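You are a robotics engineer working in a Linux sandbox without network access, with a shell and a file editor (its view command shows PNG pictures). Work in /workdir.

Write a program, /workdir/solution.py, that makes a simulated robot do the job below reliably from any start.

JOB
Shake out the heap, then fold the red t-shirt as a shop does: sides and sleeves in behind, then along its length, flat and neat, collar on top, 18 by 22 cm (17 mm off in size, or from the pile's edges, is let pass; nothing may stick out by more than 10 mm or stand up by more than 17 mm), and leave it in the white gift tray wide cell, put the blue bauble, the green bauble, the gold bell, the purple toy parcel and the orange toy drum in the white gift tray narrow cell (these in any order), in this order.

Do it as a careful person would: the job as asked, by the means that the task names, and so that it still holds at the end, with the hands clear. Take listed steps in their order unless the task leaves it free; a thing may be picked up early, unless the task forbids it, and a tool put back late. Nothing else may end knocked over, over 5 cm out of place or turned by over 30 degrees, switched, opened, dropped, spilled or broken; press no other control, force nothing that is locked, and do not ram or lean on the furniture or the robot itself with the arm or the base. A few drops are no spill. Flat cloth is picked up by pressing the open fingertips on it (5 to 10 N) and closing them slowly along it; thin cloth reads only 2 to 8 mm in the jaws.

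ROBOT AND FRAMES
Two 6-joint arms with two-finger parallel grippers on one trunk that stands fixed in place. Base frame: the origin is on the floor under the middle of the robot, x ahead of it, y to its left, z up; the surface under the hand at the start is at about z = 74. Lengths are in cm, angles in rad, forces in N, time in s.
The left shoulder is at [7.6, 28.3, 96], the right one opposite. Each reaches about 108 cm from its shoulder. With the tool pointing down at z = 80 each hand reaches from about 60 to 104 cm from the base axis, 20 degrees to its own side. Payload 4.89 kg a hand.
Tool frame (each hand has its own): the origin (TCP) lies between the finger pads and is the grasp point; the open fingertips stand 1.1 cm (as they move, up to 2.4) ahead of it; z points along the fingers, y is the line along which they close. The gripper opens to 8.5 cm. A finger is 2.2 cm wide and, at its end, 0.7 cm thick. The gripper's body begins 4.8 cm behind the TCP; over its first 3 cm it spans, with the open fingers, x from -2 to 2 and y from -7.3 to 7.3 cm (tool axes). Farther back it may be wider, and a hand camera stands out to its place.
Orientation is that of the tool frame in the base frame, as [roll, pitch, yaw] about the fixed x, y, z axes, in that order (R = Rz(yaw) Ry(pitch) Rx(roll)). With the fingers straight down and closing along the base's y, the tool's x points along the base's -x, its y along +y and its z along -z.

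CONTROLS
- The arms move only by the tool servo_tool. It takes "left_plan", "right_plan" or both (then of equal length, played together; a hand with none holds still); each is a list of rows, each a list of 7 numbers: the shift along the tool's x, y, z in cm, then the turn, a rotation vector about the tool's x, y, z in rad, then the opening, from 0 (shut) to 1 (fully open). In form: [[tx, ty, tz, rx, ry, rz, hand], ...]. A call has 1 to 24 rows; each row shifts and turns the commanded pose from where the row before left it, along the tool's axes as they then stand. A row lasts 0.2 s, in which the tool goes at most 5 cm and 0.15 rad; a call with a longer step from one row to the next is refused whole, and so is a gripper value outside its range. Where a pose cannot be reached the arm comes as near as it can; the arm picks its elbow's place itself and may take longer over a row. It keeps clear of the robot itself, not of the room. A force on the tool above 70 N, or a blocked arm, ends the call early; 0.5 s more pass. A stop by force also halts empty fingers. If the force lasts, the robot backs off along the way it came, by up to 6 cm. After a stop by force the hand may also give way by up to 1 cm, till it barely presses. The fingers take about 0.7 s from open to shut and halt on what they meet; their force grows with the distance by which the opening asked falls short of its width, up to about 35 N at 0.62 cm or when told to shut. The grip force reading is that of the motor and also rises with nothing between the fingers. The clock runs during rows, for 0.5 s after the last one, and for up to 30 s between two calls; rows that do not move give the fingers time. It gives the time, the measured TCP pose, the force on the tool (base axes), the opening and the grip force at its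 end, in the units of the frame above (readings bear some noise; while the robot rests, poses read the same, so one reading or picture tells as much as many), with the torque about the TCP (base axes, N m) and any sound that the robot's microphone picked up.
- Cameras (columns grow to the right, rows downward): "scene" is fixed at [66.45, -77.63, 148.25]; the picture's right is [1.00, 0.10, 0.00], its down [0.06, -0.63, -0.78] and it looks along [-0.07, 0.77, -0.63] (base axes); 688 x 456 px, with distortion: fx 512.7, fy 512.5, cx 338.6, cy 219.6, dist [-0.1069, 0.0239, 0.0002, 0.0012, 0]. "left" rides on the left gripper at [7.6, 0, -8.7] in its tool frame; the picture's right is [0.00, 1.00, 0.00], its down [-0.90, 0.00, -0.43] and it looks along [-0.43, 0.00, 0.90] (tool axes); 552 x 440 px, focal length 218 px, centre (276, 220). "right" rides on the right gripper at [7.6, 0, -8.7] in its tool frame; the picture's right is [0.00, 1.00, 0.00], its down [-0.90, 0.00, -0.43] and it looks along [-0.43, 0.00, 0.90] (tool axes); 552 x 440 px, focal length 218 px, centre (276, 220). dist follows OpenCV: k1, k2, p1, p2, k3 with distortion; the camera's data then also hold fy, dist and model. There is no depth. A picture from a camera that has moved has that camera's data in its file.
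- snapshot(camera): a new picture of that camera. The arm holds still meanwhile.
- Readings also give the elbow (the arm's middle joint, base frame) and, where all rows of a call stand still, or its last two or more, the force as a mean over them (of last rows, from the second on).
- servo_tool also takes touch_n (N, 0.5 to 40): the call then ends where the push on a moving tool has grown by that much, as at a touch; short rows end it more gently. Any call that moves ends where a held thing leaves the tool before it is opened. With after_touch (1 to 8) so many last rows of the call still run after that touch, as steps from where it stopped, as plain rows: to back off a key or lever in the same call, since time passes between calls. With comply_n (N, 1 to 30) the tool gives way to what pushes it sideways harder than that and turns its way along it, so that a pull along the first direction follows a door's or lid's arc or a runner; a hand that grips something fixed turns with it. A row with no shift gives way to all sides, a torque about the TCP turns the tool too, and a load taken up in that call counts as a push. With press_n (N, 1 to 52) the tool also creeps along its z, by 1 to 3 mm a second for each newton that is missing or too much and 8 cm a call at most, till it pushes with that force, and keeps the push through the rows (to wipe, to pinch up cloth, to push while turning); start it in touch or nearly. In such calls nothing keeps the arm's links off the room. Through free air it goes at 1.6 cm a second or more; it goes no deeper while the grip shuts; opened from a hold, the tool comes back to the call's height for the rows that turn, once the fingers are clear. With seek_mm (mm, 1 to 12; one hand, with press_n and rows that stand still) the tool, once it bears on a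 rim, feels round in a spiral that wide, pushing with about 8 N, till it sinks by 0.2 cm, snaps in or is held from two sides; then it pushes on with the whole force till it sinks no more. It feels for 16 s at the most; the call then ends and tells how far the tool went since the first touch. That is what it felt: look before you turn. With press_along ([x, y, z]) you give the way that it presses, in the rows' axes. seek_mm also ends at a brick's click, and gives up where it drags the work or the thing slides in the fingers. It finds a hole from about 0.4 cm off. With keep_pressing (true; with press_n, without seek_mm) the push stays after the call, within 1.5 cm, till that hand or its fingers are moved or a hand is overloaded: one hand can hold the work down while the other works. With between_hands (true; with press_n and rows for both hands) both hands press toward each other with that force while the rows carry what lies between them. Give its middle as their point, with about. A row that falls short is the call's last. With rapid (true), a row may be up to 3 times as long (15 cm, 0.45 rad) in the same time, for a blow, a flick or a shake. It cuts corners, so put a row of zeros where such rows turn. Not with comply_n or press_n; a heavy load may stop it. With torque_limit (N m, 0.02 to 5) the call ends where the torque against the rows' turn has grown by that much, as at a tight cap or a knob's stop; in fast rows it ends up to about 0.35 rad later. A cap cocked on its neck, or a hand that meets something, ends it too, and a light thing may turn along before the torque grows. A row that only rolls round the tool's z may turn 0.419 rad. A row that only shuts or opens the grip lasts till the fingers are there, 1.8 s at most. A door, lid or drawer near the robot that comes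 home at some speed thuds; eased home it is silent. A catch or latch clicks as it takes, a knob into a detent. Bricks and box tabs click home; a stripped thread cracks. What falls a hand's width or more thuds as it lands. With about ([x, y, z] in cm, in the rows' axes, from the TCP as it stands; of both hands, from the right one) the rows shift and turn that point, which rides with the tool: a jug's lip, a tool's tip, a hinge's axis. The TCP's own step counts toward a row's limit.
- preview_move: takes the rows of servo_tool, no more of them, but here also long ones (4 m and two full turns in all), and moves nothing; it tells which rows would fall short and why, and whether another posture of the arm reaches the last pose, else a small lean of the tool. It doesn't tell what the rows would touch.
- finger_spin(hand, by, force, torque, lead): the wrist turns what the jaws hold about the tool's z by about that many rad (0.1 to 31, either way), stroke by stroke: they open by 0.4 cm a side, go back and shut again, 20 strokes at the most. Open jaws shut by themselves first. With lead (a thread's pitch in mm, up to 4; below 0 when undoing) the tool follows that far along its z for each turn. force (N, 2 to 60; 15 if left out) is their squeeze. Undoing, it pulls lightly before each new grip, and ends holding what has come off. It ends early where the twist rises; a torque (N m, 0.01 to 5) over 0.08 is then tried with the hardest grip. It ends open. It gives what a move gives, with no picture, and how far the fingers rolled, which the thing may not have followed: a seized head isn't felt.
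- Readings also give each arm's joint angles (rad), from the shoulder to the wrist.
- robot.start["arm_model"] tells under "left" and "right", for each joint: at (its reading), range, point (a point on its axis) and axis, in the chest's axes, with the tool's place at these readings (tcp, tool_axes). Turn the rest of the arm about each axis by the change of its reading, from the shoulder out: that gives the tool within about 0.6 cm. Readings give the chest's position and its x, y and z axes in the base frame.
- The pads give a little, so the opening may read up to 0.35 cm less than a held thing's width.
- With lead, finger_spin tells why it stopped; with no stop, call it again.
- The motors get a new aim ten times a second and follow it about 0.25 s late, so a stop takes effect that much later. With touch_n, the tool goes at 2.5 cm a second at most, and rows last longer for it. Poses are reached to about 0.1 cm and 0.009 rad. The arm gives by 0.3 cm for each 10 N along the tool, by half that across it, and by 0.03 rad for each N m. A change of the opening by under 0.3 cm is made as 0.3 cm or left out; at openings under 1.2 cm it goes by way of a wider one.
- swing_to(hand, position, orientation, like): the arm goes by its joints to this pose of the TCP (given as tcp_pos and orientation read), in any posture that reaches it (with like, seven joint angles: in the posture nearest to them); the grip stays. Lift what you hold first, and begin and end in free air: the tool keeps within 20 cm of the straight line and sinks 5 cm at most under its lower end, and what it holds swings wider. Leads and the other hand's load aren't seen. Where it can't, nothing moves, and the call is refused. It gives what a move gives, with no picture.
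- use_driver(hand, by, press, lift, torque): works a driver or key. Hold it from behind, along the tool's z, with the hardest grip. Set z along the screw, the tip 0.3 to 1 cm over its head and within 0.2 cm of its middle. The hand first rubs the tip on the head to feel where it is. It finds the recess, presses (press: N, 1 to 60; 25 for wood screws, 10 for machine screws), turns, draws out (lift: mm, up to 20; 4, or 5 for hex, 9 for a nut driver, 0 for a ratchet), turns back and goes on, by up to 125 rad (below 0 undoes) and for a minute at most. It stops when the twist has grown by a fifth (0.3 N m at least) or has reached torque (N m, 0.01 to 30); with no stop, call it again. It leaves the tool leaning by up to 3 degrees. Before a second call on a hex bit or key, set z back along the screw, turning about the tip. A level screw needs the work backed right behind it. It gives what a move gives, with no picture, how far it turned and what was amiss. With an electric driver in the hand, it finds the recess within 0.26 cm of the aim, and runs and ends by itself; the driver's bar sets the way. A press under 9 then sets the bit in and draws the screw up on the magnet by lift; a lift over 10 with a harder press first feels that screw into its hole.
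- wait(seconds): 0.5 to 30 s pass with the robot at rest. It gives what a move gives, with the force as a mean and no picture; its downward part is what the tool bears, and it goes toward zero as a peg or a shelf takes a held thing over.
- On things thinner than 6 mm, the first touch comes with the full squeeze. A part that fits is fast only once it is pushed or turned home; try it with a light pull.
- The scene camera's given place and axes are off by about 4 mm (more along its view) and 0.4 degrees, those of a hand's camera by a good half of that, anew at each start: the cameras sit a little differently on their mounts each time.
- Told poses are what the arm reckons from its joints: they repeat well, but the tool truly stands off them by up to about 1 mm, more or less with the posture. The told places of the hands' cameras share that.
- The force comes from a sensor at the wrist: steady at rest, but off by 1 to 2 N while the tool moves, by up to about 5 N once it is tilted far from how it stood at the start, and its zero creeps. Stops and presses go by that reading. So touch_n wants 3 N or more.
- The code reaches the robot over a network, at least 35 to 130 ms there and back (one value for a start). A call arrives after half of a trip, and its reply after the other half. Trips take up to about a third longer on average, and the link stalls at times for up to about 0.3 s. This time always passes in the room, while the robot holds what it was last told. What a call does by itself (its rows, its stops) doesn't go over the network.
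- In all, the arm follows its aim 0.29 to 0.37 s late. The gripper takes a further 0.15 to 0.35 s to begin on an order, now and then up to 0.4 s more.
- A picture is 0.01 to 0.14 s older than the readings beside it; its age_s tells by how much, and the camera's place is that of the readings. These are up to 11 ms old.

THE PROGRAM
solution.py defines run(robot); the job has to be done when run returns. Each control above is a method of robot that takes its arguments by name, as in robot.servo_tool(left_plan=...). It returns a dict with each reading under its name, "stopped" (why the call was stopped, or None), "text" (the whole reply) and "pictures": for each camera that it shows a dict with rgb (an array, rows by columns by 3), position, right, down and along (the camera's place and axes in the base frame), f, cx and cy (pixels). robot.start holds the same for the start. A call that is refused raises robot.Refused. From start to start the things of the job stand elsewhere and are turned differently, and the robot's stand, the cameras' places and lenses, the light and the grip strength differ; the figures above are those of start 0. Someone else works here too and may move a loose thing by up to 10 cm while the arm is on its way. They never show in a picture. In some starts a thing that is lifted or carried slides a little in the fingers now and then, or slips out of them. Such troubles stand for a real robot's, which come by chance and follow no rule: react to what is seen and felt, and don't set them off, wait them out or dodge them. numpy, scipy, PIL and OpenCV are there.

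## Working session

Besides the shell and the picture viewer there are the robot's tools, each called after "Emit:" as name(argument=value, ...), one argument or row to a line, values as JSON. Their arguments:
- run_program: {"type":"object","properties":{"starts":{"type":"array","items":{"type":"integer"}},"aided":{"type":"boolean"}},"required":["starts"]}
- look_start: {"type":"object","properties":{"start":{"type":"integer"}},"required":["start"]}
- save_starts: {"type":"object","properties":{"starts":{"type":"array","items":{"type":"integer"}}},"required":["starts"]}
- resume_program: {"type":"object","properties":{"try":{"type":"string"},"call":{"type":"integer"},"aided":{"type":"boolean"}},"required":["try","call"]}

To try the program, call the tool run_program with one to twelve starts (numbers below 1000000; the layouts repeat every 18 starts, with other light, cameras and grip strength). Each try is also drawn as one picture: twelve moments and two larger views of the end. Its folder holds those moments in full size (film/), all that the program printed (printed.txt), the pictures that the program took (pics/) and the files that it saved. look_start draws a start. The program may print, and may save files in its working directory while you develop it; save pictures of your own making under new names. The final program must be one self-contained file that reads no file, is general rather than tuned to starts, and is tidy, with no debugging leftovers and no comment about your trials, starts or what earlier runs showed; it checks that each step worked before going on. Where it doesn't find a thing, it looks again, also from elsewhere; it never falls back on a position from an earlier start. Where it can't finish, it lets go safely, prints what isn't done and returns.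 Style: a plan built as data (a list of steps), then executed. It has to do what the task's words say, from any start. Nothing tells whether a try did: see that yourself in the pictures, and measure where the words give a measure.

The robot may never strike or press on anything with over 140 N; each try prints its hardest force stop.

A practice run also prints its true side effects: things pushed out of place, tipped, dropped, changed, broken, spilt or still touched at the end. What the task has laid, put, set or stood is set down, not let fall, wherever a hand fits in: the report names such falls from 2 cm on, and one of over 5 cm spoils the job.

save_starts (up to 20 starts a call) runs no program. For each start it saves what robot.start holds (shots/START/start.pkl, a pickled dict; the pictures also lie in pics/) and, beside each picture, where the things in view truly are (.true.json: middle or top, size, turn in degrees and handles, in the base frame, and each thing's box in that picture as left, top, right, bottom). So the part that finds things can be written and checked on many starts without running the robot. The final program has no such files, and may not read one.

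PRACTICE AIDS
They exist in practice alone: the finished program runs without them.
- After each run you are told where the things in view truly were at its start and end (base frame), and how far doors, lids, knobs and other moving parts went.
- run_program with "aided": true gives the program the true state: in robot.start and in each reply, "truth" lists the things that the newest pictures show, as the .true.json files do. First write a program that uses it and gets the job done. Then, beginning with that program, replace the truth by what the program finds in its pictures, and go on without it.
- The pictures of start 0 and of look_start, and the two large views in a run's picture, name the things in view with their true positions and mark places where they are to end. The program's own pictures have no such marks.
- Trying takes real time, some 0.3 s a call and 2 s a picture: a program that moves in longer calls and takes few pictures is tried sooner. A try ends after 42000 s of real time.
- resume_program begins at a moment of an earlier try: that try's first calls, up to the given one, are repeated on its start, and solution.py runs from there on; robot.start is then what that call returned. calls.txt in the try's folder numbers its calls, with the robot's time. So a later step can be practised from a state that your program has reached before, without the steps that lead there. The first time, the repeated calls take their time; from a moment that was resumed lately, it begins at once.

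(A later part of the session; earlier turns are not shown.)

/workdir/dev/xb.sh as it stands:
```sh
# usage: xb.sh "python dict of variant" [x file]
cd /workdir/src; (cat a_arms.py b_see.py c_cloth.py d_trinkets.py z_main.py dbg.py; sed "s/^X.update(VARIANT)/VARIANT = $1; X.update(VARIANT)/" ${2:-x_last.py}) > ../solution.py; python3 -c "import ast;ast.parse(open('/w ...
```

```bash
cd /workdir && cat src/a_arms.py src/d_trinkets.py src/dbg.py src/p_full.py
```

```text
"""Spread and fold the red t-shirt, lay it in the gift tray's wide cell, and fill the narrow cell.

Lengths are in cm, angles in rad, forces in N; places are in the base frame.
"""
from collections import Counter, namedtuple
from contextlib import suppress
from itertools import combinations

import cv2
import numpy as np
from scipy import ndimage, optimize
from scipy.spatial.transform import Rotation
import time  #D
T0 = time.time()  #D
def log(*a):  #D
    with open("log.txt", "a") as f:  #D
        print(*[np.round(v, 2).tolist() if isinstance(v, (np.ndarray, float, np.floating)) else v for v in a], file=f)  #D

HANDS = ("left", "right")
TABLE = 74.0
JAW = 8.5                   # widest opening
FINGERTIP = 2.4             # how far the shut fingertips stand ahead of the TCP
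EMPTY = 0.08                # shut jaws that read less than this hold nothing
ARM_BASE = {"left": np.array([6.0, 42.0, 96.0]), "right": np.array([6.0, -42.0, 96.0])}
ARM_SPAN = 80.0             # usable length of upper arm plus forearm
AHEAD, LEFT = np.array([1.0, 0.0]), np.array([0.0, 1.0])


class Trouble(Exception):
    """A step did not work; the message says what was seen or felt."""


class Untidy(Trouble):
    """A step was carried out, but its result is not as neat as it should be."""


# ------------------------------------------------------------------ geometry

def unit(v):
    return np.asarray(v, float) / max(np.linalg.norm(v), 1e-9)


def normal(v):
    return np.array([-v[1], v[0]])


def heading(angle):
    return np.array([np.cos(angle), np.sin(angle)])


def bearing(v):
    return float(np.arctan2(v[1], v[0]))


def turn(vector):
    return Rotation.from_rotvec(vector).as_matrix()


def fingers_down(yaw=0.0, pitch=0.0):
    """Tool orientation. At yaw 0 the jaws close along y and the camera is on the robot's side;
    a positive pitch swings the fingertips away from the camera."""
    return turn([0, 0, yaw]) @ np.diag([-1.0, 1.0, -1.0]) @ turn([0, -pitch, 0])


def fingertip(axes):
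    """From the TCP to the lowest edge of the fingertips."""
    return FINGERTIP * axes[..., 2] - 1.1 * np.clip(axes[..., 2, :1] / 0.3, -1, 1) * axes[..., 0]


def tcp_over(spot, height, axes):
    """The TCP that brings the fingertips `height` above `spot` on the table."""
    return np.array([spot[0], spot[1], TABLE + height]) - fingertip(axes)


def strain(hand, spot, height, choices):
    """For each orientation: by how much it would overstretch the arm, cramp it, or dip the hand's body."""
    fingers = choices[..., 2]
    wrist = tcp_over(spot, height, choices) - 24.2 * fingers
    distance = {h: np.linalg.norm((wrist - ARM_BASE[h])[:, :2], axis=1) for h in HANDS}
    wrist = wrist - ARM_BASE[hand]
    offset = np.sign(ARM_BASE[hand][1]) * np.arcsin(np.minimum(1, 13.4 / distance[hand]))
    plane = np.arctan2(wrist[:, 1], wrist[:, 0]) + offset
    out = np.stack([np.cos(plane), np.sin(plane), 0 * plane], 1)
    back = np.cross(fingers, np.cross((0, 0, 1), out))
    joint = wrist - 10.0 * back / np.maximum(np.linalg.norm(back, axis=1, keepdims=True), 1e-6)
    faults = [np.hypot((joint * out).sum(1), joint[:, 2]) - ARM_SPAN,
              30 * (np.arccos(-fingers[:, 2].clip(-1, 1)) - min(1.3, 0.62 + 0.07 * height)),
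              *((32 if h == hand else 38) - distance[h] for h in HANDS)]
    return np.maximum(faults, 0).sum(0)


LEANS = np.mgrid[-43:44, -43:44].reshape(2, -1).T * 0.03
LEAN_TURNS = turn(LEANS @ np.array([[0, -1, 0], [1, 0, 0]]))


def within_reach(hand, spot, height, axes, hinge=(0, 0)):
    """The pose over `spot`, leaning no more than the arm needs (about `hinge` if that will do)."""
    choices = LEAN_TURNS @ axes
    best = choices[np.argmin(strain(hand, spot, height, choices) + (LEANS ** 2).sum(1) + 2 * (LEANS @ hinge) ** 2)]
    return tcp_over(spot, height, best), best


def square_on(hand, spot, yaw, pitch):
    """The yaw and pitch nearest to these with which the arm can set both fingertips down on `spot`."""
    changes = np.mgrid[-10:11, -16:17].reshape(2, -1).T * 0.05
    choices = np.array([fingers_down(*angles) for angles in changes + (yaw, pitch)])
    return changes[np.argmin(strain(hand, spot, 3.0, choices) + changes ** 2 @ (2, 1))] + (yaw, pitch)


# ------------------------------------------------------------------ the arms

class Arms:
    """Moves the hands along waypoints (tcp, axes, opening); what is left out or None stays as it is."""

    def __init__(self, robot):
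        self.robot = robot
        self.reading = robot.start
        self.asked = {h: min(JAW, self.opening(h)) for h in HANDS}
        self.holding = set()

    def tcp(self, hand):
        return np.array(self.reading[hand + "_tcp_pos"], float)

    def axes(self, hand):
        return Rotation.from_euler("xyz", self.reading[hand + "_orientation"]).as_matrix()

    def spot(self, hand):
        return (self.tcp(hand) + fingertip(self.axes(hand)))[:2]

    def height(self, hand):
        return (self.tcp(hand) + fingertip(self.axes(hand)))[2] - TABLE

    def opening(self, hand):
        return self.reading[hand + "_opening"]

    def picture(self, camera):
        return self.robot.snapshot(camera=camera)["pictures"][camera]

    def say(self, tag):  #D
        r = self.reading  #D
        log("  ", tag, "t=%.0f/%.0f" % (r["clock"], time.time() - T0), *["%s%s F%s o=%.2f g=%.0f" % (h[0], np.round(r[h + "_tcp_pos"], 1).tolist(), np.round(r[h + "_contact_force"]).astype(int).tolist(), r[h + "_opening"], r[h + "_grip_force"]) for h in HANDS])  #D
    def truth(self, name="red t-shirt"):  #D
        for t in self.robot.snapshot(camera="scene").get("truth", []) or []:  #D
            if t["name"] == name:  #D
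                log("     TRUE", t["own_corners"], "neck", t["neck"], "top", t["top_z"], "open", t["lies_open"], "corners", t["corners"], "c", t["centre"])  #D

    @staticmethod
    def plans(rows):
        return {h + "_plan": [[*map(float, row[:6]), float(np.clip(row[6] / JAW, 0, 1))] for row in rows[h]]
                for h in rows}

    def send(self, rows, **options):
        """One call of the servo; raises Trouble when something held is lost."""
        try:
            self.reading = self.robot.servo_tool(**self.plans(rows), **options)
        except self.robot.Refused as refusal:
            raise Trouble(f"a move was refused: {refusal}") from None
        self.asked.update({h: rows[h][-1][6] for h in rows})
        if self.reading["stopped"] and "as much as was asked" not in self.reading["stopped"]: log("   STOP", self.reading["stopped"][:120])  #D
        lost = [h for h in self.holding if self.opening(h) < EMPTY]
        self.holding -= set(lost)
        if lost:
            self.say("lost")  #D
            raise Trouble(f"the {lost[0]} hand lost what it held")

    def track(self, ways, step, swing):
        """Cuts the hands' waypoints into equally many poses, each one row from the one before."""
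        poses = {h: [(self.tcp(h), self.axes(h), self.asked[h])] for h in ways}
        for goals in zip(*ways.values()):
            legs = {}
            for h, goal in zip(ways, goals):
                here = poses[h][-1]
                there = [old if new is None else new for old, new in zip(here, (*goal, None, None))]
                legs[h] = (here, np.asarray(there[0], float) - here[0],
                           Rotation.from_matrix(here[1].T @ there[1]).as_rotvec(), there[2] - here[2])
            count = max(max(np.linalg.norm(shift) / step, np.linalg.norm(twist) / swing, 1)
                        for _, shift, twist, _ in legs.values())
            for share in np.linspace(0, 1, int(np.ceil(count)) + 1)[1:]:
                for h, (here, shift, twist, widen) in legs.items():
                    poses[h].append((here[0] + shift * share, here[1] @ turn(twist * share), here[2] + widen * share))
        return poses

    @staticmethod
    def rows(poses):
        return [[*(a[1].T @ (b[0] - a[0])), *Rotation.from_matrix(a[1].T @ b[1]).as_rotvec(), b[2]]
                for a, b in zip(poses, poses[1:])]

    def reaches(self, ways):
        """Whether the arms can follow these waypoints; nothing moves."""
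        rows = {h: self.rows(poses) for h, poses in self.track(ways, np.inf, np.inf).items()}
        try:
            answer = self.robot.preview_move(**self.plans(rows))["text"]
        except self.robot.Refused:
            log("   PREVIEW refused")  #D
            return False
        if "fall short" in answer: log("   PREVIEW", answer[:260].replace("\n", " | "))  #D
        return "fall short" not in answer

    def move(self, ways, step=4.6, swing=0.135, **options):
        """Runs the waypoints of one or both hands together. With touch_n it tells whether it touched."""
        poses = self.track(ways, step, swing)
        last = len(next(iter(poses.values()))) - 1
        for first in range(0, last, 24):
            end = min(first + 24, last)
            self.send({h: self.rows(poses[h][first:end + 1]) for h in poses}, **options)
            if "touch_n" in options and self.reading["stopped"]:
                return True
            for h in poses:
                miss = np.linalg.norm(self.tcp(h) - poses[h][end][0])
                if miss > 1.5:
                    self.say("SHORT"); log("     want", *[poses[k][end][0] for k in poses], [l[:200] for l in self.reading["text"].split("\n") if "reach" in l or "block" in l])  #D
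                    raise Trouble(f"the {h} hand stopped {miss:.0f} cm short ({self.reading['stopped'] or 'out of reach'})")
        return False

    def set_jaws(self, openings, **options):
        self.holding -= {h for h, width in openings.items() if width > self.opening(h)}
        self.send({h: [[0] * 6 + [width]] for h, width in openings.items()}, **options)


# ------------------------------------------------------------------ the trinkets

# Places of the hand, from the tray's middle: over the narrow cell first, then along the card, then farther off.
LOOKOUTS = [(4, -10), (-6, 5), (-6, 17), (-18, -8), (-18, 10), (-6, -26), (12, 6), (18, -24)]
LIFT = 4.5                  # clears the tray's rim and the trinkets that are packed already


class Packer:
    """The steps that concern the trinkets; the right hand does them all."""

    def __init__(self, work):
        self.work = work
        self.spots = {}             # where the trinkets lay at the last look round
        self.origin = None          # the TCP at which the one in the hand was picked up
        self.picks = Counter()      # how often each has been reached for

    @staticmethod
    def over(spot, height, axes):
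        """The TCP that has the fingertips at `height` and the middle of the pads over `spot`."""
        return np.array([*(spot - 0.9 * axes[:2, 2]), tcp_over(spot, height, axes)[2]])

    def pitch_for(self, stations):
        """The least pitch with which the hand gets to all stations (spot, height, yaw)."""
        for pitch in (0, 0.15, 0.3, 0.45, -0.25):
            poses = [(spot, height, fingers_down(yaw, pitch)) for spot, height, yaw in stations]
            if self.work.reaches({"right": [(self.over(*pose), pose[2]) for pose in poses]}):
                return pitch
        raise Trouble("it is out of reach")

    def view(self, spot, height):
        axes = fingers_down(np.pi / 2, self.pitch_for([(spot, height, np.pi / 2)]))
        self.work.go({"right": (self.over(spot, height, axes), axes)})
        return self.work.picture("right")

    def look_round(self, wanted):
        """Finds the tray and the trinkets afresh, looking from further places until all `wanted` are seen."""
        work, self.spots = self.work, {}
        work.go({"left": work.parked()})
        for shift in ((-2, -12), (-2, -2), (8, -16), (-10, -20)):
            with suppress(Trouble):
                work.tray = Tray(self.view(work.tray.centre + shift, 32), work.tray.centre)
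                break
        else:
            raise Trouble("the gift tray is not in view")
        for shift in LOOKOUTS:
            with suppress(Trouble):
                picture = self.view(work.tray.centre + shift, 16)
                for name in set(TRINKETS) - set(self.spots):
                    with suppress(Trouble):
                        self.spots[name] = Sighting(picture, name, work.tray.centre + shift, (28, 19)).spot
            log("look t=%.0f" % work.reading["clock"], shift, "tray", work.tray.pose, work.tray.score, {n.split()[0]: np.round(s, 1).tolist() for n, s in sorted(self.spots.items())})  #D
            if set(wanted) <= set(self.spots):
                return
        raise Trouble("not in view: " + ", ".join(set(wanted) - set(self.spots)))

    def packed(self, name):
        return name in self.spots and self.work.tray.holds(0, self.spots[name], 0.3)

    def sight(self, name):
        """From two close views: the trinket's spot, the height of what it stands on, and its turn."""
        aside = Sighting(self.view(self.spots[name] + (12, 2.6), 10.5), name, self.spots[name], (9, 9))
        above = Sighting(self.view(aside.spot + (0, -1), 10.5), name, aside.spot, (9, 9))
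        spot, ground = above.crossed(aside)
        if self.work.tray.holds(1, spot, 0.0) and ground > 1.6:     # on the shirt
            return spot, ground, above.yaw
        return above.spot, Tray.FLOOR, above.yaw

    def clearance(self, name, places):
        """How far places are from the other trinkets and the tray's walls."""
        tray = self.work.tray
        gaps = [np.linalg.norm(places[:, None] - tray.placed(tray.LINES, tray.pose), axis=-1).min(1)]
        gaps += [np.linalg.norm(places - spot, axis=1) - 1.8 for other, spot in self.spots.items() if other != name]
        return np.min(gaps, 0)

    def closing_line(self, name, spot, yaw):
        """The bearing along which to close: with room for the fingers, and square to the parcel's faces."""
        along = bearing(self.work.tray.along)
        if "parcel" in name:
            angles = along + (yaw - along + np.pi / 4) % (np.pi / 2) - np.pi / 4 + np.array([0, -np.pi / 2])
        else:
            angles = along + np.arange(-2.0, 1.1, 0.2)
        reach = TRINKETS[name].width / 2 + 1.5
        room = [self.clearance(name, spot + reach * np.array([heading(a), -heading(a)])).min() for a in angles]
        liked = along - 0.9 * (self.picks[name] % 3)
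        return angles[np.argmax(np.minimum(room, 1.2) - 0.4 * abs(angles - liked))]

    def free_slot(self, name):
        """The trinket's own place in the narrow cell, or the roomiest one if that is taken."""
        tray, slots = self.work.tray, np.linspace(-10.1, 10.1, 102)
        places = tray.narrow + slots[:, None] * tray.along
        gaps = [np.linalg.norm(places - spot, axis=1) for other, spot in self.spots.items() if other != name]
        return places[np.argmax(np.min([*gaps, np.full(len(slots), 4.6)], 0) - 0.1 * abs(slots - TRINKETS[name].slot))]

    def lower(self, by):
        """Lowers the hand until it or what it holds touches something; tells whether it did."""
        return self.work.move({"right": [(self.work.tcp("right") - (0, 0, by),)]}, step=0.4, touch_n=3.5)

    def gripping(self):
        work = self.work
        return work.reading["right_grip_force"] > 3 or work.opening("right") > work.asked["right"] + 0.12

    def close_on(self, trinket):
        """Closes the fingers in small steps, no harder than need be; tells whether they hold the trinket alone."""
        work = self.work
        for less in np.arange(trinket.squeeze % 0.32, 1.2, 0.32):
            work.set_jaws({"right": trinket.width - less})
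            work.say("gripped")  #D
            if work.opening("right") > trinket.width + 0.15:
                return False
            if less > trinket.squeeze - 0.1 and self.gripping():
                return True
        raise Trouble("the fingers did not close on it")

    def pick(self, name, spot, ground, axes):
        """Sets the open fingers round the trinket and grips it, keeping them off the shirt."""
        work, trinket = self.work, TRINKETS[name]
        spare = 0.7 if work.tray.holds(1, spot, 0.0) else 0.15
        self.picks[name] += 1
        work.move({"right": [(self.over(spot, ground + 7, axes), axes, trinket.width + 1.7), (self.over(spot, ground + 4.6, axes),)]})
        if self.lower(4.6 - spare):
            work.say("touched")  #D
            if work.height("right") > ground + spare + 1.1:
                work.move({"right": [(self.over(spot, ground + 7, axes),)]})
                raise Trouble("the fingers met something beside it")
            work.move({"right": [(work.tcp("right") + (0, 0, spare + 0.2),)]})
        for _ in range(3):
            self.origin = work.tcp("right")
            if self.close_on(trinket):
                return
            work.set_jaws({"right": trinket.width + 1.7})
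            work.move({"right": [(work.tcp("right") + (0, 0, 0.5),)]})
        raise Trouble("something else lies between the fingers")

    def route(self, spot, slot):
        """The way from `spot` to `slot`; from before the tray it leads round the shirt, not over it."""
        tray = self.work.tray
        ahead = (spot - tray.centre) @ tray.along
        lane = min(ahead + 2.5, -tray.HALF - 3)
        return [spot + (lane - ahead) * tray.along, tray.narrow + lane * tray.along, slot] if ahead < -tray.HALF else [spot, slot]

    def carry(self, route, tcp, axes):
        """Lifts the trinket no higher than need be and takes it along `route` to over `tcp`."""
        work = self.work
        z, lean = max(self.origin[2] + 2.0, tcp[2] + LIFT), tcp[:2] - route[-1]
        work.move({"right": [((*work.tcp("right")[:2], z),), ((*(route[0] + lean), z),),
                             *(((*(spot + lean), z), axes) for spot in route[1:])]}, step=3.0)
        work.say("carried")  #D

    def set_down(self, tcp):
        """Lowers the trinket till it touches; returns by how much the hand stayed above `tcp`."""
        self.lower(self.work.tcp("right")[2] - tcp[2] + 0.6)
        self.work.say("set")  #D
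        return self.work.tcp("right")[2] - tcp[2]

    def open_and_rise(self):
        work, self.origin = self.work, None
        work.set_jaws({"right": work.opening("right") + 0.9})
        work.move({"right": [(work.tcp("right") + (0, 0, 3),)]}, step=1.5)
        work.move({"right": [((*work.tcp("right")[:2], TABLE + 13),)]})

    def pack(self, name):
        """Sets one trinket down in the narrow cell and sees that it is there."""
        work = self.work
        if name not in self.spots:
            self.look_round([name])
        if not self.packed(name):
            spot, ground, turned = self.sight(name)
            slot = self.free_slot(name)
            yaws = np.array([self.closing_line(name, spot, turned), bearing(work.tray.along)]) + np.pi / 2
            route = self.route(spot, slot)
            pitch = self.pitch_for([(spot, 8, yaws[0]), (spot, 0, yaws[0]), *((place, 5, yaws[1]) for place in route[1:]),
                                    (slot, 0, yaws[1])])
            log("pick", name, spot, ground, "yaw %.0f" % np.degrees(turned), "closing", yaws[0], "pitch", pitch, "slot", slot)  #D
            self.pick(name, spot, ground, fingers_down(yaws[0], pitch))
            axes = fingers_down(yaws[1], pitch)
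            goal = self.over(slot, work.height("right") - ground + Tray.FLOOR, axes)
            self.carry(route, goal, axes)
            if not self.gripping():
                raise Trouble("it slipped out of the fingers")
            if self.set_down(goal) > 1.6:
                raise Trouble("it met something above the cell's floor")
            self.open_and_rise()
            self.look_round([name])
        if not self.packed(name):
            raise Trouble("it does not lie in the narrow cell")

    def check_all(self):
        self.look_round(TRINKETS)
        astray = [name for name in TRINKETS if not self.packed(name)]
        if astray:
            raise Trouble("not in the narrow cell: " + ", ".join(astray))

    def let_go(self):
        """Takes a trinket that is still held back to where it was picked up."""
        self.spots = {}
        if self.origin is not None:
            if self.gripping():
                with suppress(Trouble):
                    self.carry([self.origin[:2]], self.origin, self.work.axes("right"))
                    self.set_down(self.origin)
            self.open_and_rise()

_N = [0]
def DEBUG(d):
    c = d.shirt.chart
    im = c.rgb[..., ::-1].astype(np.uint8).copy()
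    cv2.drawContours(im, cv2.findContours(d.shirt.mask.astype(np.uint8), 0, 1)[0], -1, (255, 255, 0))
    if isinstance(d, Drape):
        P = np.array([d.place(a + (b - a) * t) for a, b in zip(OUTLINE, np.roll(OUTLINE, 1, 0)) for t in np.linspace(0, 1, 10)])
        for q in (P - c.corner) / c.cell:
            cv2.circle(im, (int(q[1]), int(q[0])), 1, (0, 255, 255), -1)
        cv2.putText(im, "%.2f" % d.match, (5, 60), 0, 0.8, (0, 255, 255), 2)
    _N[0] += 1
    cv2.imwrite("dbg_%02d.png" % _N[0], im[30:-30, 40:-40])
DEV_CLOCK, DEV_PASS = (330, 800), True
def DEVPLAN(plan, work, folder, packer):
    return plan
```

```bash
cd /workdir && cat src/b_see.py
```

```text
# ------------------------------------------------------------------ seeing

def pixel_of(picture, points):
    """Where points of the room lie in a hand camera's picture (column, row)."""
    ray = np.asarray(points, float) - picture["position"]
    depth = np.maximum(ray @ picture["along"], 1e-3)
    return np.stack([picture["cx"] + picture["f"] * (ray @ picture["right"]) / depth,
                     picture["cy"] + picture["f"] * (ray @ picture["down"]) / depth], -1) - 0.5


def disc(radius):
    return cv2.getStructuringElement(cv2.MORPH_ELLIPSE, (2 * radius + 1, 2 * radius + 1))


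def largest(mask):
    labels, count = ndimage.label(mask)
    return labels == 1 + np.argmax(np.bincount(labels.ravel())[1:]) if count else mask


def hull(mask):
    corners = cv2.convexHull(np.argwhere(mask)[:, ::-1].astype(np.int32))
    return cv2.fillConvexPoly(np.zeros(mask.shape, np.uint8), corners, 1) > 0


class Chart:
    """A hand camera's picture redrawn as a plan of the table, at `height` above it."""

    def __init__(self, picture, centre, half, height=0.4, cell=0.2):
        self.cell, self.height, self.eye = cell, height, np.asarray(picture["position"], float) - (0, 0, TABLE)
        self.corner = np.asarray(centre, float) - half
        size = np.round(2 * np.asarray(half) / cell).astype(int)
        self.places = self.corner + cell * np.moveaxis(np.indices(size), 0, -1)
        column, row = np.moveaxis(pixel_of(picture, np.dstack([self.places, np.full(size, TABLE + height)])), -1, 0)
        rows, columns = picture["rgb"].shape[:2]
        past_fingers = (row < 0.565 * rows) | ((abs(column - columns / 2) < 0.1 * columns) & (row < 0.8 * rows))
        self.seen = (column > 0) & (column < columns - 1) & (row > 0) & past_fingers
        self.rgb = cv2.remap(cv2.GaussianBlur(picture["rgb"].astype(np.float32), (0, 0), 0.7),
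                             column.astype(np.float32), row.astype(np.float32), cv2.INTER_LINEAR)
        r, g, b = np.moveaxis(self.rgb / (self.rgb.sum(-1, keepdims=True) + 12), -1, 0)
        self.red = (r - g > 0.11) & (g - b < 0.05)
        self.green = (g - r > 0.055) & (g - b > -0.012)
        self.hue, self.saturation, _ = np.moveaxis(cv2.cvtColor(self.rgb / 255, cv2.COLOR_RGB2HSV), -1, 0)

    def coloured(self, hues, saturation):
        return (self.hue > hues[0]) & (self.hue < hues[1]) & (self.saturation > saturation) & self.seen

    def opened(self, mask, radius):
        return cv2.morphologyEx(mask.astype(np.uint8), cv2.MORPH_OPEN, disc(round(radius / self.cell))) > 0

    def closed(self, mask, radius):
        return cv2.morphologyEx(mask.astype(np.uint8), cv2.MORPH_CLOSE, disc(round(radius / self.cell))) > 0

    def area(self, mask):
        return float(mask.sum()) * self.cell ** 2

    def read(self, layer, places):
        """The values of a layer of this chart at places on the table."""
        index = np.moveaxis((np.asarray(places) - self.corner) / self.cell, -1, 0)
        return ndimage.map_coordinates(layer.astype(np.float32), index, order=1)


class Mat:
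    """The green mat: its middle, and the bounds of the part that nothing else stands on."""

    def __init__(self, chart):
        free = largest(chart.opened(ndimage.binary_fill_holes(chart.closed(chart.green | chart.red, 0.6)), 3.0))
        if chart.area(free & chart.green) < 600:
            raise Trouble("no green mat in view")
        x, y = chart.places[free].T
        (self.near, end), (self.right, self.left) = np.percentile(x, [0.3, 99.7]), np.percentile(y, [0.3, 99.7])
        self.centre = np.array([self.near + end, self.right + self.left]) / 2
        lanes = abs(chart.places[0, :, 1] - self.centre[1] - 3) < 20
        self.far = float(np.percentile(np.where(free, chart.places[..., 0], 0).max(0)[lanes], 2))
        self.whole = bool(chart.seen[ndimage.binary_dilation(free, iterations=4)].mean() > 0.985)

    def covers(self, places, margin=0.5):
        x, y = np.moveaxis(places, -1, 0)
        return (x > self.near - 1.5 + margin) & (x < self.far + 1 - margin) & (abs(y - self.centre[1]) < (self.left - self.right) / 2 - margin)


class Tray:
    """The gift tray, found by the bright lines of its rim. Its own axes run along and across the cells."""

    RIM, FLOOR = 4.0, 0.4
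    HALF, WALLS = 13.9, (-15.05, -8.8, 15.05)
    LINES = np.vstack([np.linspace((-HALF, WALLS[0]), (-HALF, WALLS[2]), 60),
                       np.linspace((HALF, WALLS[0]), (HALF, WALLS[2]), 60),
                       np.linspace(np.c_[[-HALF] * 3, WALLS], np.c_[[HALF] * 3, WALLS], 56).reshape(-1, 2)])

    def __init__(self, picture, near):
        chart = Chart(picture, near, (30, 30), self.RIM)
        light = np.log(chart.rgb.min(-1) + 20)
        lines = cv2.morphologyEx(light, cv2.MORPH_TOPHAT, disc(3)).clip(0, 0.15) / 0.15 * chart.seen
        lines = cv2.GaussianBlur(lines.astype(np.float32), (0, 0), 1.0)
        guesses = []
        for angle in np.r_[-0.6:0.61:0.03, np.pi - 0.6:np.pi + 0.61:0.03]:
            pattern = np.zeros((211, 211), np.float32)
            pattern[tuple(np.round(self.placed(self.LINES, (0, 0, angle)) / chart.cell + 105).astype(int).T)] = 1
            _, score, _, (column, row) = cv2.minMaxLoc(cv2.matchTemplate(np.pad(lines, 30), pattern, cv2.TM_CCORR))
            guesses.append((score, *chart.places[row + 75, column + 75], angle))
        start = np.array(max(guesses)[1:])
        self.pose = optimize.minimize(lambda pose: -chart.read(lines, self.placed(self.LINES, pose)).mean(), start,
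                                      method="Nelder-Mead",
                                      options=dict(initial_simplex=np.vstack([start, start + np.diag([0.2, 0.2, 0.01])]))).x
        rim = self.placed(self.LINES, self.pose)
        self.score, self.shown = chart.read(lines, rim).sum() / max(1, chart.read(chart.seen, rim).sum()), chart.read(chart.seen, rim).mean()  #D
        if chart.read(lines, rim).sum() < 0.4 * max(chart.read(chart.seen, rim).sum(), 0.6 * len(rim)):
            raise Trouble("no gift tray in view")
        self.centre = self.pose[:2]
        self.along = heading(self.pose[2]) * np.sign(np.cos(self.pose[2]))
        self.narrow, self.wide = self.placed(np.c_[(0, 0), np.convolve(self.WALLS, (0.5, 0.5), "valid")], self.pose)

    @staticmethod
    def placed(points, pose):
        return np.asarray(pose[:2]) + points @ np.array([heading(pose[2]), normal(heading(pose[2]))])

    def holds(self, cell, places, margin):
        """Whether places lie in a cell (0 narrow, 1 wide), at least `margin` from its walls."""
        along, across = (np.subtract(places, self.centre) @ way for way in (heading(self.pose[2]), normal(heading(self.pose[2]))))
        return (abs(along) < self.HALF - margin) & (across > self.WALLS[cell] + margin) & (across < self.WALLS[cell + 1] - margin)

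    def covers(self, places, margin=0.5):
        return self.holds(1, places, margin)


class Shirt:
    """The shirt's outline in a chart and the star of its print; `ground` is the mat or the tray."""

    def __init__(self, chart, ground):
        self.chart, self.ground = chart, ground
        red, free = chart.opened(chart.red & chart.seen, 0.4), ground.covers(chart.places)
        if chart.area(red & free) < 40:
            raise Trouble("no red shirt in view")
        pale = chart.rgb[..., 1] > 1.9 * np.median(chart.rgb[red & free][:, 1])
        motif = chart.opened(pale & ~chart.green & ground.covers(chart.places, 2.0) & hull(red & free), 0.4)
        pieces, _ = ndimage.label(chart.closed(red | motif, 0.4))
        self.mask = ndimage.binary_fill_holes(pieces == np.argmax(np.bincount(pieces[red & free])))
        self.print_area = chart.area(motif & self.mask)
        star = largest(chart.coloured((30, 65), 0.4) & self.mask)
        self.star = chart.places[star].mean(0) if chart.area(star) > 1.5 else None
        self.points = chart.places[self.mask]
        self.centre = self.points.mean(0)

    def tips(self):
        """The places within safe reach that stick out most, best first, each with the way it points."""
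        points = self.points[self.ground.covers(self.points, 2.0 if isinstance(self.ground, Mat) else 5.0)]
        away = points - self.centre
        spread = np.linalg.norm(away, axis=1)
        found = []
        while spread.max(initial=0) > 0 and len(found) < 4:
            best = np.argmax(spread)
            found.append((points[best], unit(away[best])))
            spread[away @ found[-1][1] > 0.75 * spread] = 0
        if not found:
            raise Trouble("no part of the shirt lies where it can be pinched")
        return found

    def purchase(self, near, outward, closing, width, radius=7.0):
        """The spot farthest `outward`, around `near`, at which both open fingertips stand on cloth."""
        around = self.points[np.linalg.norm(self.points - near, axis=1) < radius]
        feet = [closing * a * (width / 2 + 0.45) + normal(closing) * b for a in (-1, 0, 1) for b in (-0.8, 0, 0.8)]
        margin = 0.3 if isinstance(self.ground, Mat) else 2.5
        around = around[np.all([(self.chart.read(self.mask, around + foot) > 0.5) & self.ground.covers(around + foot, margin)
                                for foot in feet], 0)]
        if not len(around):
            raise Trouble("no cloth to pinch where a corner should be")
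        return around[np.argmax(around @ outward - 0.15 * np.linalg.norm(around - near, axis=1))]


# The flat shirt: across from its middle, and down from the tips of its collar.
HALF_OUTLINE = [(0, 1.3), (3, 0.9), (5, 0), (9, 2.0), (13.3, 4.5), (23.8, 9.2), (19.5, 18), (16, 16.5), (16, 42.2)]
OUTLINE = np.array(HALF_OUTLINE + [(-a, b) for a, b in HALF_OUTLINE[::-1]])
LENGTH, BODY_WIDTH = 42.2, 32.0
PRINT_FOOT = np.array([0, 20.5])
CORNERS = {"hem": ((16, 42.2), (0.7, 0.7)), "sleeves": ((23.8, 9.2), (0.97, -0.25))}    # place, way it points


class Drape:
    """The flat shirt with one crease along `line`, fitted to the outline of a shirt laid down by two hands."""

    FINE, ORIGIN = 0.25, np.array([-26.0, -2.0])

    def __init__(self, shirt, line, trail):
        self.shirt, self.line, self.trail = shirt, line, trail
        pattern = np.zeros((210, 190), np.uint8)
        cv2.fillPoly(pattern, [np.round((OUTLINE - self.ORIGIN) / self.FINE).astype(np.int32)[:, ::-1]], 1)
        self.pattern = cv2.GaussianBlur(pattern.astype(np.float32), (0, 0), 1.6)
        self.grid = np.moveaxis(np.mgrid[-36:37, -5:53], 0, -1).astype(float)
        self.outline = cv2.GaussianBlur(shirt.mask.astype(np.float32), (0, 0), 2.0)
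        target = self.seen(0.0, 0.0)
        along = (target * self.grid[..., 0]).sum() / target.sum()
        guesses = []
        for angle in np.arange(0, 2 * np.pi, np.pi / 24):
            depth = OUTLINE @ normal(heading(angle))
            for offset in np.arange(depth.min(), (depth.min() + depth.max()) / 2 + 1, 2.0):
                shift = (OUTLINE @ heading(angle)).mean()
                model = self.model(angle, offset, shift)
                shift += (model * self.grid[..., 0]).sum() / model.sum() - along
                guesses.append((self.overlap(self.model(angle, offset, shift), target), angle, offset, shift))
        fits = [optimize.minimize(self.misfit, start, method="Nelder-Mead", options=dict(
                    maxfev=220, initial_simplex=np.vstack([start, start + np.diag([0.08, 1.5, 1.5, 0.05, 1.2])])))
                for start in (np.array([*guess[1:], 0, 0]) for guess in sorted(guesses)[-6:])]
        best = min(fits, key=lambda fit: fit.fun)
        self.match, self.fit = 1 - best.fun, best.x
        self.flat = self.model(*best.x[:3]).sum() > 0.95 * self.pattern.sum() * self.FINE ** 2

    def cloth_at(self, points):
        index = ((points - self.ORIGIN) / self.FINE).astype(np.float32)
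        return cv2.remap(self.pattern, index[..., 1], index[..., 0], cv2.INTER_LINEAR)

    def model(self, angle, offset, shift):
        along, across = heading(angle), normal(heading(angle))
        foot, depth = (self.grid[..., :1] + shift) * along + offset * across, self.grid[..., 1:] * across
        both = np.maximum(self.cloth_at(foot + depth), self.cloth_at(foot - depth))
        return both * np.clip(self.grid[..., 1] + 0.5, 0, 1)

    def frame(self, skew, lag):
        trail = heading(bearing(self.trail) + skew)
        return self.line + lag * trail, np.array([normal(trail), trail])

    def seen(self, skew, lag):
        origin, axes = self.frame(skew, lag)
        return self.shirt.chart.read(self.outline, origin + self.grid @ axes)

    @staticmethod
    def overlap(a, b):
        return np.minimum(a, b).sum() / np.maximum(a, b).sum()

    def misfit(self, fit):
        astray = max(0, abs(fit[3]) - 0.2) + 0.05 * max(0, abs(fit[4]) - 3)
        return 1 - self.overlap(self.model(*fit[:3]), self.seen(*fit[3:])) + astray

    def place(self, point):
        """Where a point of the flat shirt lies on the table."""
        angle, offset, shift = self.fit[:3]
        origin, axes = self.frame(*self.fit[3:])
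        return origin + np.array([point @ heading(angle) - shift, abs(point @ normal(heading(angle)) - offset)]) @ axes

    def covered(self, point):
        """Whether another part of the shirt lies over or under this point of it."""
        across = normal(heading(self.fit[0]))
        depth = point @ across - self.fit[1]
        return abs(depth) > 4 and self.cloth_at((point - 2 * depth * across)[None, None])[0, 0] > 0.1

    def corners(self, kind):
        """Both hem corners or both sleeve tips as (place, way it points); neither if one is covered."""
        found = []
        for side in (1, -1):
            corner, way = np.array(CORNERS[kind]) * (side, 1)
            inner = corner - 2.5 * way
            if self.covered(inner):
                return []
            pointing = self.place(inner) - self.place(inner - 4 * way)
            found.append((self.place(inner) + 2.5 * unit(pointing), unit(pointing)))
        return found


class Lay:
    """The edges of a shirt that lies straight, measured across (u) and down (v) in its own frame."""

    STEP = 0.1

    def __init__(self, shirt, down):
        if shirt.star is None:
            raise Trouble("the shirt's print does not show")
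        self.shirt, self.down = shirt, unit(down)
        self.measure()
        self.neck, self.star = np.array([normal(self.down), self.down]) @ (shirt.star - shirt.centre)
        across = np.linspace(-6, 6, 49)
        shape = np.interp(abs(across), *np.array(HALF_OUTLINE[:5]).T)
        gaps = min((self.top(self.neck + shift + across) - shape for shift in np.linspace(-1, 1, 11)), key=np.std)
        self.collar, self.collar_error = gaps.mean(), gaps.std()
        self.hem = float(np.median(self.bottom(self.side(1, 1) / 2 + self.side(-1, 1) / 2 + across)))
        self.length = self.hem - self.collar

    def measure(self):
        self.u = self.v = np.arange(-30, 30, self.STEP)
        places = self.place(self.u[:, None, None], self.v[None, :, None])
        cloth = self.shirt.chart.read(ndimage.gaussian_filter(self.shirt.mask * 1.0, 1.0), places) > 0.5
        self.sides = {-1: self.u[cloth.argmax(0)], 1: self.u[::-1][cloth[::-1].argmax(0)]}
        self.tops = np.where(cloth.any(1), self.v[cloth.argmax(1)], self.v[-1])
        self.bottoms = self.v[::-1][cloth[:, ::-1].argmax(1)]
        self.first, self.last = self.v[cloth.any(0)][[0, -1]]

    def straightened(self):
        """The same shirt, measured along the line from its star to the middle of its hem."""
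        middle = (self.side(1, 1) + self.side(-1, 1)) / 2
        return Lay(self.shirt, self.place(middle, self.hem - 5) - self.shirt.star)

    def place(self, u, v):
        return self.shirt.centre + u * normal(self.down) + v * self.down

    def top(self, u):
        return np.interp(u, self.u, self.tops)

    def bottom(self, u):
        return np.interp(u, self.u, self.bottoms)

    def edge(self, side, start, end):
        """One side's edge between two shares of the length, counted from the collar."""
        share = (self.v - self.first) / (self.last - self.first)
        return self.sides[side][(share >= start) & (share <= end)]

    def side(self, side, share):
        """Where one side's edge runs at a share of the length."""
        share = np.clip(share, 0.15, 0.88)
        return float(np.median(self.edge(side, share - 0.07, share + 0.07)))

    def width(self, share):
        return self.side(1, share) - self.side(-1, share)


class Relief:
    """How high the cloth lies about `centre`: at each place, the level at which the pictures' grain agrees best."""

    LEVELS = np.arange(0.1, 7.0, 0.15)

    def __init__(self, pictures, centre, half):
        self.chart = chart = Chart(pictures[-1], centre, half, 2.8, cell=0.1)
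        greys = [np.log(picture["rgb"].sum(-1, dtype=np.float32) + 30) for picture in pictures]
        scores = []
        for level in self.LEVELS:
            points = np.dstack([chart.places, np.full(chart.seen.shape, TABLE + level)])
            grains = [self.grain(cv2.remap(grey, pixel_of(picture, points).astype(np.float32), None, cv2.INTER_LINEAR))
                      for picture, grey in zip(pictures, greys)]
            scores.append(cv2.GaussianBlur(np.mean([a * b for a, b in combinations(grains, 2)], 0), (0, 0), 6))
        self.heights, self.sure = ndimage.median_filter(self.LEVELS[np.argmax(scores, 0)], 7), np.max(scores, 0)
        self.cloth = (cv2.erode(chart.opened(chart.red & chart.seen, 0.3).astype(np.uint8), disc(6)) > 0) & (self.sure > 0.25)
        if chart.area(self.cloth) < 100:
            raise Trouble("the cloth's height cannot be made out")
        best = np.unravel_index(np.argmax(self.heights * self.cloth), self.cloth.shape)
        self.peak, self.top, self.usual = chart.places[best], self.heights[best], np.median(self.heights[self.cloth])

    @staticmethod
    def grain(view):
        fine = cv2.GaussianBlur(view, (0, 0), 0.8) - cv2.GaussianBlur(view, (0, 0), 4)
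        return fine / np.sqrt(cv2.GaussianBlur(fine ** 2, (0, 0), 3) + 1e-5)


# Its width in the jaws and by how much they may squeeze it; the height at which its outline is measured, that
# outline's area from straight above and how it grows with a slanting view; its hues; its place along the cell.
Trinket = namedtuple("Trinket", "width squeeze level area growth hues slot")
TRINKETS = {
    "purple toy parcel": Trinket(3.0, 0.2, 1.4, 7.2, 0.6, (245, 315), 10.1),
    "orange toy drum": Trinket(3.0, 0.2, 2.6, 7.0, 0.0, (10, 28), -10.1),
    "gold bell": Trinket(3.0, 0.2, 1.2, 7.0, 0.4, (29, 58), 0.0),
    "blue bauble": Trinket(3.45, 0.41, 1.8, 9.0, 0.3, (205, 240), 4.9),
    "green bauble": Trinket(3.45, 0.41, 1.8, 9.0, 0.3, (115, 162), -4.9),
}


class Sighting:
    """A trinket in one picture: where it is if it stands as high as the tray's floor, and how it is turned."""

    def __init__(self, picture, name, near, half):
        trinket = TRINKETS[name]
        chart = Chart(picture, near, half, Tray.FLOOR + trinket.level, cell=0.1)
        self.eye, self.height = chart.eye, chart.height
        found = []
        for blob, colour in list(self.white_discs(chart) if "drum" in name else ()) or self.coloured_blobs(chart, name):
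            slant = np.linalg.norm(chart.places[blob].mean(0) - self.eye[:2]) / (self.eye[2] - self.height)
            misfit = abs(np.log(chart.area(blob) / trinket.area / (1 + trinket.growth * slant)))
            inner, outer = (cv2.dilate(blob.astype(np.uint8), disc(radius)) > 0 for radius in (3, 9))
            unlike = np.log((chart.rgb[outer & ~inner] + 10) / (np.median(chart.rgb[blob & colour], 0) + 10))
            contrast = np.percentile(np.linalg.norm(unlike, axis=1), 20)
            self.all = getattr(self, "all", []) + [(*chart.places[blob].mean(0).round(1), round(chart.area(blob), 1), round(misfit, 2), round(contrast, 2))]  #D
            if misfit < 0.6 and contrast > 0.28 and chart.seen[inner].all():
                found.append((min(contrast, 1.0) - misfit, blob))
        if not found:
            raise Trouble(f"no {name} in view")
        blob = max(found, key=lambda entry: entry[0])[1]
        self.spot = chart.places[blob].mean(0)
        self.area = chart.area(blob)  #D
        slope = np.stack(np.gradient(cv2.GaussianBlur(chart.saturation, (0, 0), 1.2)), -1)[blob] @ (1, 1j)
        self.yaw = float(np.angle((slope ** 4 / (abs(slope) ** 2 + 1e-9)).sum()) / 4)

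    @staticmethod
    def pieces(chart, mask):
        labels, _ = ndimage.label(chart.opened(mask, 0.9))
        areas = np.bincount(labels.ravel()) * chart.cell ** 2
        return [labels == i for i in np.flatnonzero((areas > 4.5) & (areas < 24))]

    def coloured_blobs(self, chart, name):
        hues = TRINKETS[name].hues
        for least in np.arange(0.42 if hues[1] < 60 else 0.18, 0.6, 0.08):
            colour = chart.opened(chart.coloured(hues, least), 0.1)
            for piece in self.pieces(chart, ndimage.binary_fill_holes(chart.closed(colour, 1.1 if "parcel" in name else 0.6))):
                yield hull(piece), colour

    def white_discs(self, chart):
        """An upright drum shows little but its round white head."""
        light = chart.rgb.min(-1) * chart.seen
        for share in 0.92 ** np.arange(1, 8):
            white = light > share * np.percentile(light, 99.8)
            for piece in self.pieces(chart, white):
                radius = np.linalg.norm(chart.places[piece] - chart.places[piece].mean(0), axis=1).max()
                self.rnd = getattr(self, "rnd", []) + [(*chart.places[piece].mean(0).round(1), share, round(chart.area(piece) / np.pi / radius ** 2, 2))]  #D
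                if chart.area(piece) > 0.9 * np.pi * radius ** 2:
                    yield piece, white

    def crossed(self, other):
        """With a sighting from elsewhere: the trinket's spot, and the height of what it stands on."""
        mine, its = ((s.eye[:2] - s.spot) / (s.eye[2] - s.height) for s in (self, other))
        rise = (other.spot - self.spot) @ (mine - its) / ((mine - its) @ (mine - its))
        log("     crossed", self.spot, other.spot, "rise", rise, "areas", self.area, other.area)  #D
        if np.linalg.norm(self.spot - other.spot + rise * (mine - its)) > 0.9 or not -2 < rise < 5:
            raise Trouble("it has moved")
        return self.spot + rise * mine, Tray.FLOOR + rise
```

```bash
cd /workdir && bash dev/xb.sh "{(1,5,9,14):dict(SECOND_DRAG=2.0,FOLD_GAIN=1.2,FOLD_LEANS=dict(left=[(-0.6,0.6)],right=[(0.3,0.8),(-0.6,0.6)]),PATHS=dict(left=(SHOULDER_PATH,HEM_PATH),right=(S2,H2))), (2,8,11,16):dict(SECOND_DRAG=3.0,FOLD_GAIN=1.2,PATHS=dict(left=(SHOULDER_PATH,HEM_PATH),right=(S2,HEM_PATH))), (0,7,1,9,2,11):dict(LAY_TILT=0.5)}" x_batch.py && tail -32 solution.py | head -8 && python3 -c "
import solution"
```

```text
        cv2.putText(im, "%.2f" % d.match, (5, 60), 0, 0.8, (0, 255, 255), 2)
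    _N[0] += 1
    cv2.imwrite("dbg_%02d.png" % _N[0], im[30:-30, 40:-40])
DEV_CLOCK, DEV_PASS = (300, 800), True
S2=[(3,5),(8,11),(14.5,17),(16.3,17),(16.3,14.8),(13,13),(10,10.3),(5.5,6.3),(2.5,3.3)]
H2=[(2,4),(6,8),(10,10.5),(11.3,10.5),(11.3,8.6),(10.6,7.2),(9.5,6.0),(5.3,4.8),(2.5,3)]
X = {}
VARIANT = {(1,5,9,14):dict(SECOND_DRAG=2.0,FOLD_GAIN=1.2,FOLD_LEANS=dict(left=[(-0.6,0.6)],right=[(0.3,0.8),(-0.6,0.6)]),PATHS=dict(left=(SHOULDER_PATH,HEM_PATH),right=(S2,H2))), (2,8,11,16):dict(SECOND_DRAG=3.0,FOLD_GAIN=1.2,PATHS=dict(left=(SHOULDER_PATH,HEM_PATH),right=(S2,HEM_PATH))), (0,7,1,9,2,11):dict(LAY_TILT=0.5)}; X.update(VARIANT)
```

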